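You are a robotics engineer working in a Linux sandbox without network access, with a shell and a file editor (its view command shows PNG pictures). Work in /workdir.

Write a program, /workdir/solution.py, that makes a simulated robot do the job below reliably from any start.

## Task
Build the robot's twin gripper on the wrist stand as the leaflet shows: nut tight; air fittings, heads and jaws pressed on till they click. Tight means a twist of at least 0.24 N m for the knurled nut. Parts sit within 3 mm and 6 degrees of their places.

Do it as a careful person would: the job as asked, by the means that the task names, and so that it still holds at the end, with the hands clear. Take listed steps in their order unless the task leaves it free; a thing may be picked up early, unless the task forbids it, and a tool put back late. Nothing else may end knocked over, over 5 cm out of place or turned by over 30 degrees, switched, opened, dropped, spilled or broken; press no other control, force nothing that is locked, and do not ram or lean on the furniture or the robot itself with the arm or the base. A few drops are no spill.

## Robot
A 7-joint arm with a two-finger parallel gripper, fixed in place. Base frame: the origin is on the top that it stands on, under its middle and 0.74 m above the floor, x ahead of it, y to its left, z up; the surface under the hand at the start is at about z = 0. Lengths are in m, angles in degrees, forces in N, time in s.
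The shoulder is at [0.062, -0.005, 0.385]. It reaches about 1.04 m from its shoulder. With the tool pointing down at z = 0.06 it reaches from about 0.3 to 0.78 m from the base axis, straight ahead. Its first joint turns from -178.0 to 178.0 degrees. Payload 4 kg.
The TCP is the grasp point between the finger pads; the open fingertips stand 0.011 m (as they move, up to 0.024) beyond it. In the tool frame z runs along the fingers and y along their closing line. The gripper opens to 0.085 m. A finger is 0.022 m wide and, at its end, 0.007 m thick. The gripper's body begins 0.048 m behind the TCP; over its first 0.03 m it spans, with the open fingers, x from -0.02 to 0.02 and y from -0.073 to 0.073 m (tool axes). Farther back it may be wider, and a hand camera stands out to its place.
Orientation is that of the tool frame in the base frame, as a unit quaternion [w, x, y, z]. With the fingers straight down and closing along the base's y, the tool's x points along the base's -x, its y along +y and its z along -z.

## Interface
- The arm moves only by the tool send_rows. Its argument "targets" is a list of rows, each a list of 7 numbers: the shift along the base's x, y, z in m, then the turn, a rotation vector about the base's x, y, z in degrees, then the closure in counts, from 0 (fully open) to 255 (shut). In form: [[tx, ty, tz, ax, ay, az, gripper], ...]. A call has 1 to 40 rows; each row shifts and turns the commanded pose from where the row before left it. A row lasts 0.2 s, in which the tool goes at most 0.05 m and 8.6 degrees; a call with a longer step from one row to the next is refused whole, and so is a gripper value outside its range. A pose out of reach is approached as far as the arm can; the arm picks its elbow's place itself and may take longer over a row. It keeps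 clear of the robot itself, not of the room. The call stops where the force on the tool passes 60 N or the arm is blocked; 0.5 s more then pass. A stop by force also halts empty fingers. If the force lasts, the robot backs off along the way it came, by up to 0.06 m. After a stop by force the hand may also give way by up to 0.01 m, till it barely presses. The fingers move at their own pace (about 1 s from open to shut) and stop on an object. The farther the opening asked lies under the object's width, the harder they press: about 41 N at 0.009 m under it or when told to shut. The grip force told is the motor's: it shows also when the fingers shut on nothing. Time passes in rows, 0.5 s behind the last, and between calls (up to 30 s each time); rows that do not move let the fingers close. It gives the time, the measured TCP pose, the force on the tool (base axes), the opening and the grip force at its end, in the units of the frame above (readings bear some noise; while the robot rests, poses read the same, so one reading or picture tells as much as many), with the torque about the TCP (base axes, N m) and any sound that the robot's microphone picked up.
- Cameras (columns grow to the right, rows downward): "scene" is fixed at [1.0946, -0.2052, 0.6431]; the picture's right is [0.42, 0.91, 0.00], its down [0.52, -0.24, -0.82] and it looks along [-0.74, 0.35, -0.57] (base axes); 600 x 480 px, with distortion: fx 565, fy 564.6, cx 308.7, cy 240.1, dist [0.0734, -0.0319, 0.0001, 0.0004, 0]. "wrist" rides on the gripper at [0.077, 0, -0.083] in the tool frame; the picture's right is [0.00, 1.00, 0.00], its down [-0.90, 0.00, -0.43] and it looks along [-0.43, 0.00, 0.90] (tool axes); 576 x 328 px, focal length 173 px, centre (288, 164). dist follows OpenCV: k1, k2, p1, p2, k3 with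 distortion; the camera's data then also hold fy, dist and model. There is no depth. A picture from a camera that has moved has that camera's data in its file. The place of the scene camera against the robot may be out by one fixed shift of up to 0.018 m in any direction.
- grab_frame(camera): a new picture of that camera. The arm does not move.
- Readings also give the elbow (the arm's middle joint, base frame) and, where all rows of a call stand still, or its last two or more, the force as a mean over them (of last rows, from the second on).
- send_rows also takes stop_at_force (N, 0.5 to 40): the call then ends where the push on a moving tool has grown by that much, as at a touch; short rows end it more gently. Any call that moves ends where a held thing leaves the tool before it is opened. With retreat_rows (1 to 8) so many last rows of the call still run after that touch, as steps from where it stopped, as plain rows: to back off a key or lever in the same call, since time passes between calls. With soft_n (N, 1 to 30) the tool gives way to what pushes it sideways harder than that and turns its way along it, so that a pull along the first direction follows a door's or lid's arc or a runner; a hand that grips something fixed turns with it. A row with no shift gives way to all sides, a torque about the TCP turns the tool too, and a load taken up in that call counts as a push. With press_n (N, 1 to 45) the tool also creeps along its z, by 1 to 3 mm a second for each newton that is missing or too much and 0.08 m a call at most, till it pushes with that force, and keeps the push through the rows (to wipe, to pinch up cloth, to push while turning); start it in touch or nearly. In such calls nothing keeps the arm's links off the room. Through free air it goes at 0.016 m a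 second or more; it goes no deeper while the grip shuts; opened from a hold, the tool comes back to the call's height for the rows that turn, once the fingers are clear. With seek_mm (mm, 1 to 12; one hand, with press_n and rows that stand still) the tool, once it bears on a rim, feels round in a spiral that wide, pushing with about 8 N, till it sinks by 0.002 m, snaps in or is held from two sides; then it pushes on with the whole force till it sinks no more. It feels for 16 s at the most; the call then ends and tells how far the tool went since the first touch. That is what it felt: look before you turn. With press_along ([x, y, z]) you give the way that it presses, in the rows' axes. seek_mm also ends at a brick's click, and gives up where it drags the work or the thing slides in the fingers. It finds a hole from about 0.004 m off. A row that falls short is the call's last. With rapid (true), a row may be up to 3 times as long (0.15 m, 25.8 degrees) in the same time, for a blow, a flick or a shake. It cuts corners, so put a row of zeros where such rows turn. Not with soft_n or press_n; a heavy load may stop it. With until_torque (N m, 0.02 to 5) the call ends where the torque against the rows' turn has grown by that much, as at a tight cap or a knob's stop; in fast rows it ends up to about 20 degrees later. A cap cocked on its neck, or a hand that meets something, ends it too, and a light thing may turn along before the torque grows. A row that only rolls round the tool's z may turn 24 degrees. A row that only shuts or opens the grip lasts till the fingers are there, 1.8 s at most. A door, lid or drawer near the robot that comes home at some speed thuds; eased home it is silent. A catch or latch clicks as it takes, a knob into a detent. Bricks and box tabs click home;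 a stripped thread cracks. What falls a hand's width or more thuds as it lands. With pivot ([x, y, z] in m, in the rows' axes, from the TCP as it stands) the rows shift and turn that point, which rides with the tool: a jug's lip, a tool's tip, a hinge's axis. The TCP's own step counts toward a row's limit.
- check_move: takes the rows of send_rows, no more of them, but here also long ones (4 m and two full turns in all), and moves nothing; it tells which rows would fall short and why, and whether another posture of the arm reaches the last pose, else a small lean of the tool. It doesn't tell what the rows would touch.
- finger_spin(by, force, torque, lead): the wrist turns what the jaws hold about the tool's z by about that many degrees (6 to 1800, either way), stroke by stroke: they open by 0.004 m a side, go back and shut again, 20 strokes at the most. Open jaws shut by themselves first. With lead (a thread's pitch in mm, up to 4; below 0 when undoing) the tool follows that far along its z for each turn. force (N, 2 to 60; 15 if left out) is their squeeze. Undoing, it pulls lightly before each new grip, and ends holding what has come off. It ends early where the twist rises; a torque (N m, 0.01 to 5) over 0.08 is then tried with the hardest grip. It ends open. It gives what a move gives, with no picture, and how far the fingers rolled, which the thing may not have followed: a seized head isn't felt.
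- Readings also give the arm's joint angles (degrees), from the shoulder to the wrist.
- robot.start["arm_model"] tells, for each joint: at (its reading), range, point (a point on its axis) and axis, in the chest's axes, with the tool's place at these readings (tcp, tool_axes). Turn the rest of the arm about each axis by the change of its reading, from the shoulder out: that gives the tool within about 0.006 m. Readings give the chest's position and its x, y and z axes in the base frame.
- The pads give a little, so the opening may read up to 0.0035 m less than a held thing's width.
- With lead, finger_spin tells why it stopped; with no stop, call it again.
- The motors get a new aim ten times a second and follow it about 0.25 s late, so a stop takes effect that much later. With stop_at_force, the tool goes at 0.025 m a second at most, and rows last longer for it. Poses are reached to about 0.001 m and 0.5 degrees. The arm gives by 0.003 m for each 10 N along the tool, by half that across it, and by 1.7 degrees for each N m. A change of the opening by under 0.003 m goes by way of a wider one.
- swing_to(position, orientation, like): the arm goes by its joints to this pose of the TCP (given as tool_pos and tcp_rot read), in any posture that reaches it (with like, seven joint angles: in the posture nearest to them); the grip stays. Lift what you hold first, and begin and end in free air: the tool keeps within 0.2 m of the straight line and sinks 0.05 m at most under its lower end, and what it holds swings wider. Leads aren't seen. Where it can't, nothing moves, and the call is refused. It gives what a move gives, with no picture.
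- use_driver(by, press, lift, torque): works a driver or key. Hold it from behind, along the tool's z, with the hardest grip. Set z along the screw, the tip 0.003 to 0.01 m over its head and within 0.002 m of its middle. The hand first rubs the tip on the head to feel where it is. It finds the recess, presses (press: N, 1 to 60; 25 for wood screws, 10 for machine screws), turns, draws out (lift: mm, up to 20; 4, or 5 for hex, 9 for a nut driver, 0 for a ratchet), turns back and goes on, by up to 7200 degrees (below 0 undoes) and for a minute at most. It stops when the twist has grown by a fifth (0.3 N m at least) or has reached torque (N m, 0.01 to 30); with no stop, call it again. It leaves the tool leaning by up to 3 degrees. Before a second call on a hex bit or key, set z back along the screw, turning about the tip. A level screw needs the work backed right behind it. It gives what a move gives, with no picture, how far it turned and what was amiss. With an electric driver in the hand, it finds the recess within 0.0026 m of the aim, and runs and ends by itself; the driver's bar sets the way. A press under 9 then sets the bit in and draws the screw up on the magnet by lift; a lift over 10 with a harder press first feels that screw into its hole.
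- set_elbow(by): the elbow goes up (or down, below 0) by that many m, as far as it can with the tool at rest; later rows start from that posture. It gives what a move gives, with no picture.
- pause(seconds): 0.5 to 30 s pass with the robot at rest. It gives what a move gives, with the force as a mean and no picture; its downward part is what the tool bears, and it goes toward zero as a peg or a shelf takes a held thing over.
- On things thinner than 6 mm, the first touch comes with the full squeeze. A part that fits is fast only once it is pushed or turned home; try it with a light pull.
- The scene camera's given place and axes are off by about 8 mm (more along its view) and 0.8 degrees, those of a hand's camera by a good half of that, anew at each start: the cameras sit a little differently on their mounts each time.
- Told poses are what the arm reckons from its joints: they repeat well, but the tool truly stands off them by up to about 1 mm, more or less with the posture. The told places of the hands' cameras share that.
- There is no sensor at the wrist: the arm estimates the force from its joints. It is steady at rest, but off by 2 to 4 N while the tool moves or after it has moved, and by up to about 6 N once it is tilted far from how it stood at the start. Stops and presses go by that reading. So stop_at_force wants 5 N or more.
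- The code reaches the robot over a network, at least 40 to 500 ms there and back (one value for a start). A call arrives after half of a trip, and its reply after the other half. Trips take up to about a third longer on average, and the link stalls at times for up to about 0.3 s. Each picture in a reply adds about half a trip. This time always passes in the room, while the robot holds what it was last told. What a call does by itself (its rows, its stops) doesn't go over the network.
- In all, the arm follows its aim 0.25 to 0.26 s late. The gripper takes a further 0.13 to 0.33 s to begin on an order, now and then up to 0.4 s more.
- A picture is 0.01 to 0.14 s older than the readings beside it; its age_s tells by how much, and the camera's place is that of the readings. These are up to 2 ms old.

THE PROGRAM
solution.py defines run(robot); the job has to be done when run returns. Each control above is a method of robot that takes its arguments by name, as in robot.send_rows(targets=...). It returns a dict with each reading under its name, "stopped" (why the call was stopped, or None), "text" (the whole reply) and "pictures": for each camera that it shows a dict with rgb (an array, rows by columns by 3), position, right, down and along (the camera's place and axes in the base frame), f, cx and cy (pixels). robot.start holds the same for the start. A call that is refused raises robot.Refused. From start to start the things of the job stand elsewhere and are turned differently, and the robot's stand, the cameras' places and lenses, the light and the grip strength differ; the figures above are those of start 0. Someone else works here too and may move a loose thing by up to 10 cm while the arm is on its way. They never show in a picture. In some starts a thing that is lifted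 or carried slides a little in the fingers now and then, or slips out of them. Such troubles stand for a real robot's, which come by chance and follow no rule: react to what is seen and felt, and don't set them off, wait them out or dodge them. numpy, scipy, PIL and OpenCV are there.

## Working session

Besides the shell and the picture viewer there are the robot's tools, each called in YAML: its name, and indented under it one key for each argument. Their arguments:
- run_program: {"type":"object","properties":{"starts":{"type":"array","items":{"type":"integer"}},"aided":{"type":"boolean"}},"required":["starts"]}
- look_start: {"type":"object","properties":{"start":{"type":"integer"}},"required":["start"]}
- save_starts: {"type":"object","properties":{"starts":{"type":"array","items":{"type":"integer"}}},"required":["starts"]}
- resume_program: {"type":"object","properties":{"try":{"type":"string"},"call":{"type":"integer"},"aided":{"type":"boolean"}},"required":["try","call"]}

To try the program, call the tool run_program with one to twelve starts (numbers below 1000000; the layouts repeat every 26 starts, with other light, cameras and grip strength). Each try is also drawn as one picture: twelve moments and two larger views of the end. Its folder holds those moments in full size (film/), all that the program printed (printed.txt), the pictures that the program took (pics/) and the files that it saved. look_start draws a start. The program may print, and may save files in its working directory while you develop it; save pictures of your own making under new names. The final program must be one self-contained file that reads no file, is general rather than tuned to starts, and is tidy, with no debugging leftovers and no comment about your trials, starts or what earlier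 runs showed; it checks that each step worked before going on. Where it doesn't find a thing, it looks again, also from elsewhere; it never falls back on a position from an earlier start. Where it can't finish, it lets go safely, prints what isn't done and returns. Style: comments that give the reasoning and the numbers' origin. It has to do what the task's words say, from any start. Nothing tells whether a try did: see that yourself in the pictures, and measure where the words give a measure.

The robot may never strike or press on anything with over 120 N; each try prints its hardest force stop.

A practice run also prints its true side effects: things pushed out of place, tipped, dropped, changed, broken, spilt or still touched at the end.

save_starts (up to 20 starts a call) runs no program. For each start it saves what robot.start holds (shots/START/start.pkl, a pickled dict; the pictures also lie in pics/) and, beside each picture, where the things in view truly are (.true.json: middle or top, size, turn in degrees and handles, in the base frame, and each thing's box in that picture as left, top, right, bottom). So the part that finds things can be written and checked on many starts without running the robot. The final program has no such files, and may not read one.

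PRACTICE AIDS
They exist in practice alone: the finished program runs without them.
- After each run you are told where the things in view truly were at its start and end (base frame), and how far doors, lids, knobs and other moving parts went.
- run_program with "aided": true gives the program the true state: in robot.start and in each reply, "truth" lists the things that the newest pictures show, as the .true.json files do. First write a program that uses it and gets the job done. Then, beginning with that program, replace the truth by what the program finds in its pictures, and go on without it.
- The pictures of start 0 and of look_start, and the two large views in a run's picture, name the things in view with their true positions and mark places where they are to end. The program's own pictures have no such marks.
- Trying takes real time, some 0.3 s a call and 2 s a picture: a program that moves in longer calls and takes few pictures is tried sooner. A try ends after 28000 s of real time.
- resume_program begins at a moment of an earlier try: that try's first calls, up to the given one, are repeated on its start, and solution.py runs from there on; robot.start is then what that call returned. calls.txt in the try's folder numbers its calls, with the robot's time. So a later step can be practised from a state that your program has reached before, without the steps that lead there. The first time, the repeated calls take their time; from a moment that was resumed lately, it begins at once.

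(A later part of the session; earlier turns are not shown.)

run_program:
  starts: [331,332,333,335,337,338,339,340,342,343,344,345]
  aided: false

```text
start 331: the program ran to its end; ended at 872 s after 396 calls; force stops 0; side effects: none; picture: runs/046_start331/film.png
truly, at the start (base frame, m): thick dowel middle [0.704, 0.016, 0.016], turned 139.0 degrees; thin dowel middle [0.579, 0.063, 0.016], turned 148.0 degrees; carrier bar middle [0.144, 0.312, 0.011], turned -1.0 degrees; thick washer middle [0.332, 0.178, 0.005], turned -17.0 degrees; knurled nut middle [0.343, 0.319, 0.011], turned 159.0 degrees; air fitting middle [0.825, 0.144, 0.019], turned 38.0 degrees; air fitting middle [0.6, 0.14, 0.019], turned -25.0 degrees; blue gripper head middle [0.493, 0.014, 0.028], turned 164.0 degrees; black vee jaw middle [0.444, 0.325, 0.022], turned -11.0 degrees; black vee jaw middle [0.193, 0.223, 0.022], turned 80.0 degrees; orange gripper head middle [0.922, 0.184, 0.028], turned -26.0 degrees; white vee jaw middle [0.643, 0.224, 0.022], turned 79.0 degrees; white vee jaw middle [0.74, 0.14, 0.022], turned 61.0 degrees; leaflet middle [0.515, 0.482, 0.133], turned -2.0 degrees
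truly, at the end (base frame, m): thin dowel middle [0.481, 0.195, 0.063], turned 164.0 degrees; carrier bar middle [0.45, 0.196, 0.071], turned 0.0 degrees; thick washer middle [0.45, 0.196, 0.077], turned -7.0 degrees; knurled nut middle [0.45, 0.195, 0.093], turned 117.0 degrees; air fitting middle [0.563, 0.195, 0.081], turned 48.0 degrees; air fitting middle [0.337, 0.196, 0.081], turned -5.0 degrees; blue gripper head middle [0.381, 0.196, 0.1], turned -180.0 degrees; black vee jaw middle [0.381, 0.168, 0.138], turned 0.0 degrees; black vee jaw middle [0.381, 0.224, 0.138], turned -180.0 degrees; orange gripper head middle [0.519, 0.195, 0.1], turned 0.0 degrees; white vee jaw middle [0.519, 0.167, 0.138], turned -180.0 degrees; white vee jaw middle [0.519, 0.223, 0.138], turned 180.0 degrees; leaflet middle [0.515, 0.482, 0.133], turned -2.0 degrees; dowel holder middle [0.72, 0.3, 0.008], turned 0.0 degrees
Trying again: the thick washer slipped out of the fingers.
Trying again: the blue gripper head slipped out of the fingers.
Trying again: the orange gripper head slipped out of the fingers.
The twin gripper is built.

start 332: the program ran to its end; ended at 873 s after 412 calls; force stops 0; side effects: none; picture: runs/046_start332/film.png
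truly, at the start (base frame, m): thick dowel middle [0.561, -0.124, 0.016], turned 115.0 degrees; thin dowel middle [0.505, 0.142, 0.016], turned -121.0 degrees; carrier bar middle [0.773, 0.531, 0.011], turned -102.0 degrees; thick washer middle [0.404, 0.17, 0.005], turned 24.0 degrees; knurled nut middle [0.613, 0.342, 0.011], turned 143.0 degrees; air fitting middle [0.462, 0.328, 0.019], turned -3.0 degrees; air fitting middle [0.645, 0.207, 0.019], turned 28.0 degrees; blue gripper head middle [0.578, 0.398, 0.028], turned -52.0 degrees; black vee jaw middle [0.653, 0.378, 0.022], turned 145.0 degrees; black vee jaw middle [0.745, 0.306, 0.022], turned 53.0 degrees; orange gripper head middle [0.2, 0.148, 0.028], turned 129.0 degrees; white vee jaw middle [0.468, 0.116, 0.022], turned 117.0 degrees; white vee jaw middle [0.37, 0.3, 0.022], turned 170.0 degrees; dowel holder middle [0.41, -0.014, 0.008], turned -135.0 degrees; leaflet middle [0.742, 0.055, 0.133], turned -130.0 degrees
truly, at the end (base frame, m): thick dowel middle [0.549, 0.273, 0.063], turned -115.0 degrees; thin dowel middle [0.505, 0.229, 0.063], turned -109.0 degrees; carrier bar middle [0.527, 0.251, 0.071], turned -135.0 degrees; thick washer middle [0.527, 0.251, 0.077], turned 53.0 degrees; knurled nut middle [0.527, 0.251, 0.093], turned 110.0 degrees; air fitting middle [0.607, 0.332, 0.081], turned -1.0 degrees; air fitting middle [0.448, 0.171, 0.081], turned 29.0 degrees; blue gripper head middle [0.576, 0.3, 0.1], turned -135.0 degrees; black vee jaw middle [0.556, 0.32, 0.138], turned 46.0 degrees; black vee jaw middle [0.596, 0.281, 0.138], turned 45.0 degrees; orange gripper head middle [0.479, 0.202, 0.1], turned 46.0 degrees; white vee jaw middle [0.499, 0.183, 0.138],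 turned -134.0 degrees; white vee jaw middle [0.459, 0.222, 0.138], turned -135.0 degrees; leaflet middle [0.742, 0.055, 0.133], turned -130.0 degrees; dowel holder middle [0.41, -0.014, 0.008], turned -135.0 degrees
The twin gripper is built.

start 333: the program ran to its end; ended at 737 s after 309 calls; force stops 0; side effects: none; picture: runs/046_start333/film.png
truly, at the start (base frame, m): thick dowel middle [0.258, 0.138, 0.016], turned 79.0 degrees; thin dowel middle [0.515, -0.101, 0.016], turned 99.0 degrees; carrier bar middle [0.176, 0.341, 0.011], turned 110.0 degrees; thick washer middle [0.46, -0.185, 0.005], turned -69.0 degrees; knurled nut middle [0.283, 0.061, 0.011], turned 176.0 degrees; air fitting middle [0.724, -0.104, 0.019], turned 24.0 degrees; air fitting middle [0.792, -0.114, 0.019], turned -147.0 degrees; blue gripper head middle [0.231, -0.1, 0.028], turned -22.0 degrees; black vee jaw middle [0.297, -0.048, 0.022], turned -24.0 degrees; black vee jaw middle [0.342, 0.13, 0.022], turned 123.0 degrees; orange gripper head middle [0.751, -0.266, 0.028], turned 114.0 degrees; white vee jaw middle [0.599, -0.274, 0.022], turned 105.0 degrees; white vee jaw middle [0.496, -0.259, 0.022], turned -61.0 degrees; leaflet middle [0.612, 0.169, 0.133], turned -45.0 degrees
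truly, at the end (base frame, m): thin dowel middle [0.408, -0.061, 0.063], turned 101.0 degrees; carrier bar middle [0.386, -0.039, 0.071], turned -45.0 degrees; knurled nut middle [0.385, -0.039, 0.093], turned 123.0 degrees; air fitting middle [0.306, 0.041, 0.081], turned 85.0 degrees; air fitting middle [0.466, -0.118, 0.081], turned -153.0 degrees; blue gripper head middle [0.337, 0.01, 0.1], turned 135.0 degrees; black vee jaw middle [0.317, -0.01, 0.138], turned 135.0 degrees; black vee jaw middle [0.357, 0.03, 0.138], turned 135.0 degrees; orange gripper head middle [0.435, -0.087, 0.1], turned 135.0 degrees; white vee jaw middle [0.455, -0.067, 0.138], turned 136.0 degrees; white vee jaw middle [0.415, -0.107, 0.138], turned -45.0 degrees; dowel holder middle [0.651, -0.155, 0.008], turned -45.0 degrees; leaflet middle [0.612, 0.169, 0.133], turned -45.0 degrees
Trying again: the orange gripper head isn't where it was seen.
The twin gripper is built.

start 335: the program ran to its end; ended at 908 s after 362 calls; force stops 0; side effects: none; picture: runs/046_start335/film.png
truly, at the start (base frame, m): thick dowel middle [0.667, 0.26, 0.016], turned -87.0 degrees; thin dowel middle [0.78, 0.554, 0.016], turned -30.0 degrees; carrier bar middle [0.3, 0.26, 0.011], turned 35.0 degrees; thick washer middle [0.549, 0.07, 0.005], turned -162.0 degrees; knurled nut middle [0.633, 0.152, 0.011], turned -1.0 degrees; air fitting middle [0.736, 0.543, 0.019], turned 23.0 degrees; air fitting middle [0.552, 0.283, 0.019], turned -74.0 degrees; blue gripper head middle [0.35, 0.077, 0.028], turned -70.0 degrees; black vee jaw middle [0.351, 0.2, 0.022], turned -62.0 degrees; black vee jaw middle [0.397, 0.164, 0.022], turned -14.0 degrees; orange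 gripper head middle [0.6, 0.384, 0.028], turned 164.0 degrees; white vee jaw middle [0.612, 0.283, 0.022], turned 23.0 degrees; white vee jaw middle [0.575, 0.628, 0.022], turned -10.0 degrees; leaflet middle [0.253, 0.473, 0.133], turned 45.0 degrees
truly, at the end (base frame, m): thick dowel middle [0.441, 0.222, 0.063], turned -84.0 degrees; thin dowel middle [0.485, 0.266, 0.063], turned -23.0 degrees; carrier bar middle [0.463, 0.244, 0.071], turned 45.0 degrees; thick washer middle [0.464, 0.244, 0.077], turned -140.0 degrees; knurled nut middle [0.463, 0.244, 0.093], turned 4.0 degrees; air fitting middle [0.543, 0.325, 0.081], turned 22.0 degrees; air fitting middle [0.384, 0.164, 0.081], turned -76.0 degrees; blue gripper head middle [0.415, 0.195, 0.1], turned -135.0 degrees; black vee jaw middle [0.435, 0.176, 0.138], turned -135.0 degrees; black vee jaw middle [0.395, 0.215, 0.138], turned 45.0 degrees; orange gripper head middle [0.512, 0.293, 0.1], turned -135.0 degrees; white vee jaw middle [0.532, 0.274, 0.138], turned 45.0 degrees; white vee jaw middle [0.492, 0.313, 0.138], turned 45.0 degrees; dowel holder middle [0.58, 0.509, 0.008], turned 45.0 degrees; leaflet middle [0.253, 0.473, 0.133], turned 45.0 degrees
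The twin gripper is built.

start 337: the program ran to its end; ended at 995 s after 419 calls; force stops 0; side effects: none; picture: runs/046_start337/film.png
truly, at the start (base frame, m): thick dowel middle [0.712, 0.121, 0.016], turned -1.0 degrees; thin dowel middle [0.49, 0.419, 0.016], turned -122.0 degrees; carrier bar middle [0.916, 0.188, 0.011], turned -158.0 degrees; thick washer middle [0.512, 0.32, 0.005], turned -39.0 degrees; knurled nut middle [0.516, 0.102, 0.011], turned 146.0 degrees; air fitting middle [0.204, 0.247, 0.019], turned -39.0 degrees; air fitting middle [0.452, 0.234, 0.019], turned 31.0 degrees; blue gripper head middle [0.851, -0.003, 0.028], turned -136.0 degrees; black vee jaw middle [0.619, 0.101, 0.022], turned -75.0 degrees; black vee jaw middle [0.756, 0.209, 0.022], turned 35.0 degrees; orange gripper head middle [0.365, 0.25, 0.028], turned 140.0 degrees; white vee jaw middle [0.44, 0.18, 0.022], turned 132.0 degrees; white vee jaw middle [0.289, 0.327, 0.022], turned -80.0 degrees; leaflet middle [0.493, -0.089, 0.133], turned -179.0 degrees; dowel holder middle [0.28, 0.1, 0.008], turned 180.0 degrees
truly, at the end (base frame, m): thick dowel middle [0.581, 0.205, 0.063], turned 20.0 degrees; thin dowel middle [0.519, 0.205, 0.063], turned -135.0 degrees; carrier bar middle [0.55, 0.205, 0.071], turned 180.0 degrees; knurled nut middle [0.55, 0.205, 0.093], turned 143.0 degrees; air fitting middle [0.437, 0.205, 0.081], turned -66.0 degrees; air fitting middle [0.663, 0.205, 0.081], turned 75.0 degrees; blue gripper head middle [0.619, 0.205, 0.1], turned 180.0 degrees; black vee jaw middle [0.619, 0.233, 0.138], turned 0.0 degrees; black vee jaw middle [0.619, 0.177, 0.138], turned 0.0 degrees; orange gripper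 head middle [0.481, 0.205, 0.1], turned 180.0 degrees; white vee jaw middle [0.481, 0.233, 0.138], turned 180.0 degrees; white vee jaw middle [0.481, 0.177, 0.138], turned 0.0 degrees; leaflet middle [0.493, -0.089, 0.133], turned -179.0 degrees; dowel holder middle [0.28, 0.1, 0.008], turned 180.0 degrees
Trying again: the air fitting won't go into its seat.
Trying again: the air fitting isn't where it was seen.
The twin gripper is built.

start 338: the program ran to its end; ended at 853 s after 339 calls; force stops 0; side effects: none; picture: runs/046_start338/film.png
truly, at the start (base frame, m): thick dowel middle [0.715, 0.086, 0.016], turned 179.0 degrees; thin dowel middle [0.703, 0.368, 0.016], turned -119.0 degrees; carrier bar middle [0.133, 0.252, 0.011], turned 1.0 degrees; thick washer middle [0.4, 0.022, 0.005], turned -21.0 degrees; knurled nut middle [0.169, 0.317, 0.011], turned -33.0 degrees; air fitting middle [0.586, 0.322, 0.019], turned 140.0 degrees; air fitting middle [0.747, 0.151, 0.019], turned -22.0 degrees; blue gripper head middle [0.306, 0.139, 0.028], turned -101.0 degrees; black vee jaw middle [0.511, 0.328, 0.022], turned -102.0 degrees; black vee jaw middle [0.052, 0.323, 0.022], turned -125.0 degrees; orange gripper head middle [0.413, 0.09, 0.028], turned 74.0 degrees; white vee jaw middle [0.578, 0.059, 0.022], turned 15.0 degrees; white vee jaw middle [0.603, 0.189, 0.022], turned 89.0 degrees; leaflet middle [0.44, 0.485, 0.133], turned 2.0 degrees
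truly, at the end (base frame, m): thick dowel middle [0.419, 0.195, 0.063], turned -170.0 degrees; thin dowel middle [0.481, 0.195, 0.063], turned -134.0 degrees; carrier bar middle [0.45, 0.195, 0.071], turned 0.0 degrees; thick washer middle [0.45, 0.196, 0.077], turned 0.0 degrees; knurled nut middle [0.45, 0.195, 0.093], turned -87.0 degrees; air fitting middle [0.337, 0.196, 0.081], turned 151.0 degrees; air fitting middle [0.563, 0.195, 0.081], turned -12.0 degrees; blue gripper head middle [0.381, 0.196, 0.1], turned 0.0 degrees; black vee jaw middle [0.381, 0.168, 0.138], turned 0.0 degrees; black vee jaw middle [0.381, 0.224, 0.138], turned 180.0 degrees; orange gripper head middle [0.519, 0.195, 0.1], turned 180.0 degrees; white vee jaw middle [0.519, 0.223, 0.138], turned 0.0 degrees; white vee jaw middle [0.519, 0.167, 0.138], turned 180.0 degrees; leaflet middle [0.44, 0.485, 0.133], turned 2.0 degrees; dowel holder middle [0.72, 0.3, 0.008], turned 0.0 degrees
Trying again: the blue gripper head isn't where it was seen.
The twin gripper is built.

start 339: the program ran to its end; ended at 806 s after 340 calls; force stops 0; side effects: none; picture: runs/046_start339/film.png
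truly, at the start (base frame, m): thick dowel middle [0.617, 0.356, 0.016], turned -133.0 degrees; thin dowel middle [0.891, 0.239, 0.016], turned 101.0 degrees; carrier bar middle [0.273, 0.363, 0.011], turned -10.0 degrees; thick washer middle [0.673, 0.072, 0.005], turned -19.0 degrees; knurled nut middle [0.449, 0.132, 0.011], turned 137.0 degrees; air fitting middle [0.889, 0.428, 0.019], turned 38.0 degrees; air fitting middle [0.601, 0.253, 0.019], turned -167.0 degrees; blue gripper head middle [0.162, 0.219, 0.028], turned -4.0 degrees; black vee jaw middle [0.263, 0.213, 0.022], turned -88.0 degrees; black vee jaw middle [0.345, 0.211, 0.022], turned 62.0 degrees; orange gripper head middle [0.594, 0.164, 0.028], turned -5.0 degrees; white vee jaw middle [0.557, 0.327, 0.022], turned -168.0 degrees; white vee jaw middle [0.684, 0.26, 0.022], turned 93.0 degrees; leaflet middle [0.542, 0.539, 0.133], turned 4.0 degrees
truly, at the end (base frame, m): thick dowel middle [0.469, 0.245, 0.063], turned -133.0 degrees; thin dowel middle [0.531, 0.245, 0.063], turned 88.0 degrees; carrier bar middle [0.5, 0.245, 0.071], turned 0.0 degrees; thick washer middle [0.5, 0.245, 0.077], turned 5.0 degrees; knurled nut middle [0.5, 0.245, 0.093], turned 130.0 degrees; air fitting middle [0.613, 0.245, 0.081], turned -22.0 degrees; air fitting middle [0.387, 0.245, 0.081], turned -149.0 degrees; blue gripper head middle [0.431, 0.245, 0.1], turned 0.0 degrees; black vee jaw middle [0.431, 0.273, 0.138], turned 0.0 degrees; black vee jaw middle [0.431, 0.217, 0.138], turned -1.0 degrees; orange gripper head middle [0.569, 0.245, 0.1], turned 0.0 degrees; white vee jaw middle [0.57, 0.217, 0.138], turned 179.0 degrees; white vee jaw middle [0.569, 0.273, 0.138], turned -180.0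 degrees; leaflet middle [0.542, 0.539, 0.133], turned 4.0 degrees; dowel holder middle [0.77, 0.35, 0.008], turned 0.0 degrees
The twin gripper is built.

start 340: the program ran to its end; ended at 1095 s after 504 calls; force stops 0; side effects: none; picture: runs/046_start340/film.png
truly, at the start (base frame, m): thick dowel middle [0.72, 0.272, 0.016], turned -117.0 degrees; thin dowel middle [0.586, 0.487, 0.016], turned 24.0 degrees; carrier bar middle [-0.04, 0.402, 0.011], turned 142.0 degrees; thick washer middle [0.531, 0.123, 0.005], turned 126.0 degrees; knurled nut middle [0.204, 0.382, 0.011], turned -45.0 degrees; air fitting middle [0.498, 0.189, 0.019], turned 176.0 degrees; air fitting middle [0.435, 0.198, 0.019], turned -63.0 degrees; blue gripper head middle [0.155, 0.13, 0.028], turned 39.0 degrees; black vee jaw middle [0.202, 0.294, 0.022], turned -64.0 degrees; black vee jaw middle [0.134, 0.311, 0.022], turned -18.0 degrees; orange gripper head middle [0.326, 0.078, 0.028], turned 19.0 degrees; white vee jaw middle [0.394, 0.329, 0.022], turned 129.0 degrees; white vee jaw middle [0.738, 0.207, 0.022], turned -108.0 degrees
truly, at the end (base frame, m): thin dowel middle [0.331, 0.244, 0.063], turned 30.0 degrees; carrier bar middle [0.3, 0.244, 0.071], turned -1.0 degrees; knurled nut middle [0.3, 0.245, 0.093], turned -87.0 degrees; air fitting middle [0.187, 0.246, 0.081], turned -142.0 degrees; air fitting middle [0.413, 0.243, 0.081], turned -1.0 degrees; blue gripper head middle [0.231, 0.245, 0.1], turned 0.0 degrees; black vee jaw middle [0.231, 0.217, 0.138], turned -180.0 degrees; black vee jaw middle [0.232, 0.273, 0.138], turned 0.0 degrees; orange gripper head middle [0.369, 0.244, 0.1], turned 0.0 degrees; white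 vee jaw middle [0.369, 0.216, 0.138], turned 180.0 degrees; white vee jaw middle [0.37, 0.272, 0.138], turned 1.0 degrees; leaflet middle [0.32, 0.53, 0.133], turned -1.0 degrees; dowel holder middle [0.57, 0.35, 0.008], turned 0.0 degrees
Trying again: the air fitting slipped out of the fingers.
Trying again: the grasp on the air fitting failed.
Trying again: the blue gripper head slipped out of the fingers.
Trying again: the black vee jaw slipped out of the fingers.
The twin gripper is built.

start 342: the program ran to its end; ended at 878 s after 365 calls; force stops 0; side effects: none; picture: runs/046_start342/film.png
truly, at the start (base frame, m): thick dowel middle [0.438, -0.221, 0.016], turned -32.0 degrees; thin dowel middle [0.532, -0.062, 0.016], turned -174.0 degrees; carrier bar middle [0.35, 0.151, 0.011], turned 128.0 degrees; thick washer middle [0.302, -0.11, 0.005], turned -11.0 degrees; knurled nut middle [0.307, -0.214, 0.011], turned -171.0 degrees; air fitting middle [0.615, -0.225, 0.019], turned 53.0 degrees; air fitting middle [0.578, -0.346, 0.019], turned -6.0 degrees; blue gripper head middle [0.233, -0.031, 0.028], turned -63.0 degrees; black vee jaw middle [0.577, -0.02, 0.022], turned -80.0 degrees; black vee jaw middle [0.253, 0.346, 0.022], turned 112.0 degrees; orange gripper head middle [0.791, -0.467, 0.028], turned -12.0 degrees; white vee jaw middle [0.526, 0.012, 0.022], turned 43.0 degrees; white vee jaw middle [0.888, -0.314, 0.022], turned 164.0 degrees
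truly, at the end (base frame, m): thin dowel middle [0.478, -0.132, 0.063], turned 177.0 degrees; carrier bar middle [0.456, -0.11, 0.071], turned -45.0 degrees; thick washer middle [0.457, -0.11, 0.077], turned 1.0 degrees; knurled nut middle [0.456, -0.11, 0.093], turned -158.0 degrees; air fitting middle [0.377, -0.03, 0.081], turned 72.0 degrees; air fitting middle [0.536, -0.19, 0.081], turned 3.0 degrees; blue gripper head middle [0.408, -0.061, 0.1], turned -45.0 degrees; black vee jaw middle [0.388, -0.081, 0.138], turned -45.0 degrees; black vee jaw middle [0.428, -0.041, 0.138], turned 135.0 degrees; orange gripper head middle [0.505, -0.159, 0.1], turned 135.0 degrees; white vee jaw middle [0.485, -0.179, 0.138], turned -45.0 degrees; white vee jaw middle [0.525, -0.139, 0.138], turned 135.0 degrees; dowel holder middle [0.721, -0.226, 0.008], turned -45.0 degrees; leaflet middle [0.59, 0.176, 0.133], turned -43.0 degrees
Trying again: the carrier bar slipped out of the fingers.
The twin gripper is built.

start 343: the program ran to its end; ended at 969 s after 387 calls; force stops 0; side effects: none; picture: runs/046_start343/film.png
truly, at the start (base frame, m): thick dowel middle [0.236, 0.177, 0.016], turned -80.0 degrees; thin dowel middle [0.658, 0.207, 0.016], turned -85.0 degrees; carrier bar middle [0.102, 0.264, 0.011], turned -19.0 degrees; thick washer middle [0.764, 0.171, 0.005], turned -72.0 degrees; knurled nut middle [0.506, 0.327, 0.011], turned -71.0 degrees; air fitting middle [0.603, 0.222, 0.019], turned 138.0 degrees; air fitting middle [0.538, 0.266, 0.019], turned 91.0 degrees; blue gripper head middle [0.359, 0.365, 0.028], turned -115.0 degrees; black vee jaw middle [0.419, 0.115, 0.022], turned 140.0 degrees; black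 vee jaw middle [0.332, 0.126, 0.022], turned 114.0 degrees; orange gripper head middle [0.916, 0.158, 0.028], turned -132.0 degrees; white vee jaw middle [0.496, 0.193, 0.022], turned -97.0 degrees; white vee jaw middle [0.879, 0.253, 0.022], turned -15.0 degrees; leaflet middle [0.374, 0.557, 0.133], turned 2.0 degrees; dowel holder middle [0.67, 0.35, 0.008], turned 0.0 degrees
truly, at the end (base frame, m): thin dowel middle [0.431, 0.245, 0.063], turned -67.0 degrees; carrier bar middle [0.4, 0.245, 0.071], turned 0.0 degrees; thick washer middle [0.399, 0.245, 0.077], turned -54.0 degrees; knurled nut middle [0.4, 0.245, 0.093], turned -95.0 degrees; air fitting middle [0.513, 0.245, 0.081], turned 132.0 degrees; air fitting middle [0.287, 0.245, 0.081], turned 101.0 degrees; blue gripper head middle [0.331, 0.245, 0.1], turned 0.0 degrees; black vee jaw middle [0.331, 0.273, 0.138], turned -180.0 degrees; black vee jaw middle [0.331, 0.217, 0.138], turned -180.0 degrees; orange gripper head middle [0.469, 0.245, 0.1], turned 0.0 degrees; white vee jaw middle [0.469, 0.217, 0.138], turned 1.0 degrees; white vee jaw middle [0.469, 0.273, 0.138], turned 1.0 degrees; dowel holder middle [0.67, 0.35, 0.008], turned 0.0 degrees; leaflet middle [0.374, 0.557, 0.133], turned 2.0 degrees
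The twin gripper is built.

start 344: the program ran to its end; ended at 847 s after 362 calls; force stops 0; side effects: none; picture: runs/046_start344/film.png
truly, at the start (base frame, m): thick dowel middle [0.759, -0.166, 0.016], turned -172.0 degrees; thin dowel middle [0.683, -0.323, 0.016], turned -46.0 degrees; carrier bar middle [0.403, 0.056, 0.011], turned -23.0 degrees; thick washer middle [0.292, -0.153, 0.005], turned -63.0 degrees; knurled nut middle [0.285, -0.009, 0.011], turned 41.0 degrees; air fitting middle [0.718, -0.342, 0.019], turned 33.0 degrees; air fitting middle [0.618, -0.214, 0.019], turned 173.0 degrees; blue gripper head middle [0.592, -0.062, 0.028], turned -42.0 degrees; black vee jaw middle [0.372, 0.269, 0.022], turned -152.0 degrees; black vee jaw middle [0.288, 0.176, 0.022], turned -122.0 degrees; orange gripper head middle [0.651, -0.397, 0.028], turned 102.0 degrees; white vee jaw middle [0.879, -0.238, 0.022], turned -11.0 degrees; white vee jaw middle [0.772, -0.38, 0.022], turned 53.0 degrees; leaflet middle [0.613, 0.154, 0.133], turned -47.0 degrees
truly, at the end (base frame, m): thick dowel middle [0.434, -0.088, 0.063], turned 180.0 degrees; thin dowel middle [0.478, -0.132, 0.063], turned -33.0 degrees; carrier bar middle [0.457, -0.11, 0.071], turned -45.0 degrees; thick washer middle [0.456, -0.109, 0.077], turned -50.0 degrees; knurled nut middle [0.456, -0.11, 0.093], turned 24.0 degrees; air fitting middle [0.536, -0.19, 0.081], turned 50.0 degrees; air fitting middle [0.377, -0.03, 0.081], turned 164.0 degrees; blue gripper head middle [0.408, -0.061, 0.1], turned -45.0 degrees; black vee jaw middle [0.428, -0.041, 0.138], turned 135.0 degrees; black vee jaw middle [0.388, -0.081, 0.138], turned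 134.0 degrees; orange gripper head middle [0.505, -0.159, 0.1], turned 135.0 degrees; white vee jaw middle [0.525, -0.139, 0.138], turned -46.0 degrees; white vee jaw middle [0.486, -0.178, 0.138], turned 135.0 degrees; dowel holder middle [0.721, -0.226, 0.008], turned -45.0 degrees; leaflet middle [0.613, 0.154, 0.133], turned -47.0 degrees
The twin gripper is built.

start 345: the program ran to its end; ended at 792 s after 340 calls; force stops 0; side effects: none; picture: runs/046_start345/film.png
truly, at the start (base frame, m): thick dowel middle [0.438, 0.315, 0.016], turned -134.0 degrees; thin dowel middle [0.445, 0.12, 0.016], turned 103.0 degrees; carrier bar middle [-0.091, 0.318, 0.011], turned -74.0 degrees; thick washer middle [0.391, 0.097, 0.005], turned -72.0 degrees; knurled nut middle [0.379, 0.407, 0.011], turned -120.0 degrees; air fitting middle [0.712, 0.135, 0.019], turned 30.0 degrees; air fitting middle [0.533, 0.418, 0.019], turned 157.0 degrees; blue gripper head middle [0.159, 0.359, 0.028], turned 172.0 degrees; black vee jaw middle [0.103, 0.478, 0.022], turned -135.0 degrees; black vee jaw middle [0.054, 0.294, 0.022], turned 8.0 degrees; orange gripper head middle [0.488, 0.241, 0.028], turned 62.0 degrees; white vee jaw middle [0.634, 0.212, 0.022], turned 144.0 degrees; white vee jaw middle [0.488, 0.145, 0.022], turned -120.0 degrees; leaflet middle [0.354, 0.552, 0.133], turned 1.0 degrees
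truly, at the end (base frame, m): thin dowel middle [0.381, 0.245, 0.063], turned 121.0 degrees; carrier bar middle [0.349, 0.245, 0.071], turned 0.0 degrees; thick washer middle [0.35, 0.246, 0.077], turned -27.0 degrees; knurled nut middle [0.35, 0.245, 0.093], turned -145.0 degrees; air fitting middle [0.462, 0.246, 0.081], turned 29.0 degrees; air fitting middle [0.236, 0.245, 0.081], turned 164.0 degrees; blue gripper head middle [0.28, 0.245, 0.1], turned -180.0 degrees; black vee jaw middle [0.28, 0.273, 0.138], turned -180.0 degrees; black vee jaw middle [0.281, 0.217, 0.138], turned 0.0 degrees; orange gripper head middle [0.418, 0.246, 0.1], turned -180.0 degrees; white vee jaw middle [0.418, 0.274, 0.138], turned -180.0 degrees; white vee jaw middle [0.418, 0.218, 0.138], turned 0.0 degrees; dowel holder middle [0.62, 0.35, 0.008], turned 0.0 degrees; leaflet middle [0.354, 0.552, 0.133], turned 1.0 degrees
The twin gripper is built.
```

```bash
cd /workdir; cmp solution.py v/solution_run045.py && cmp solution.py runs/046_start345/solution.py && echo final-in-place; P="runs/045_*/printed.txt runs/046_*/printed.txt"; for k in "is built" "slipped" "grasp on" "won't go" "isn't where" "hemmed" "stopped\|blocked\|Not done\|Giving"; do echo "$k: $(cat $P | grep -c "$k") in $(grep -l "$k" $P | wc -l) tries"; done
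```

```text
final-in-place
is built: 24 in 24 tries
slipped: 12 in 6 tries
grasp on: 3 in 3 tries
won't go: 1 in 1 tries
isn't where: 8 in 7 tries
hemmed: 1 in 1 tries
stopped\|blocked\|Not done\|Giving: 0 in 0 tries
```

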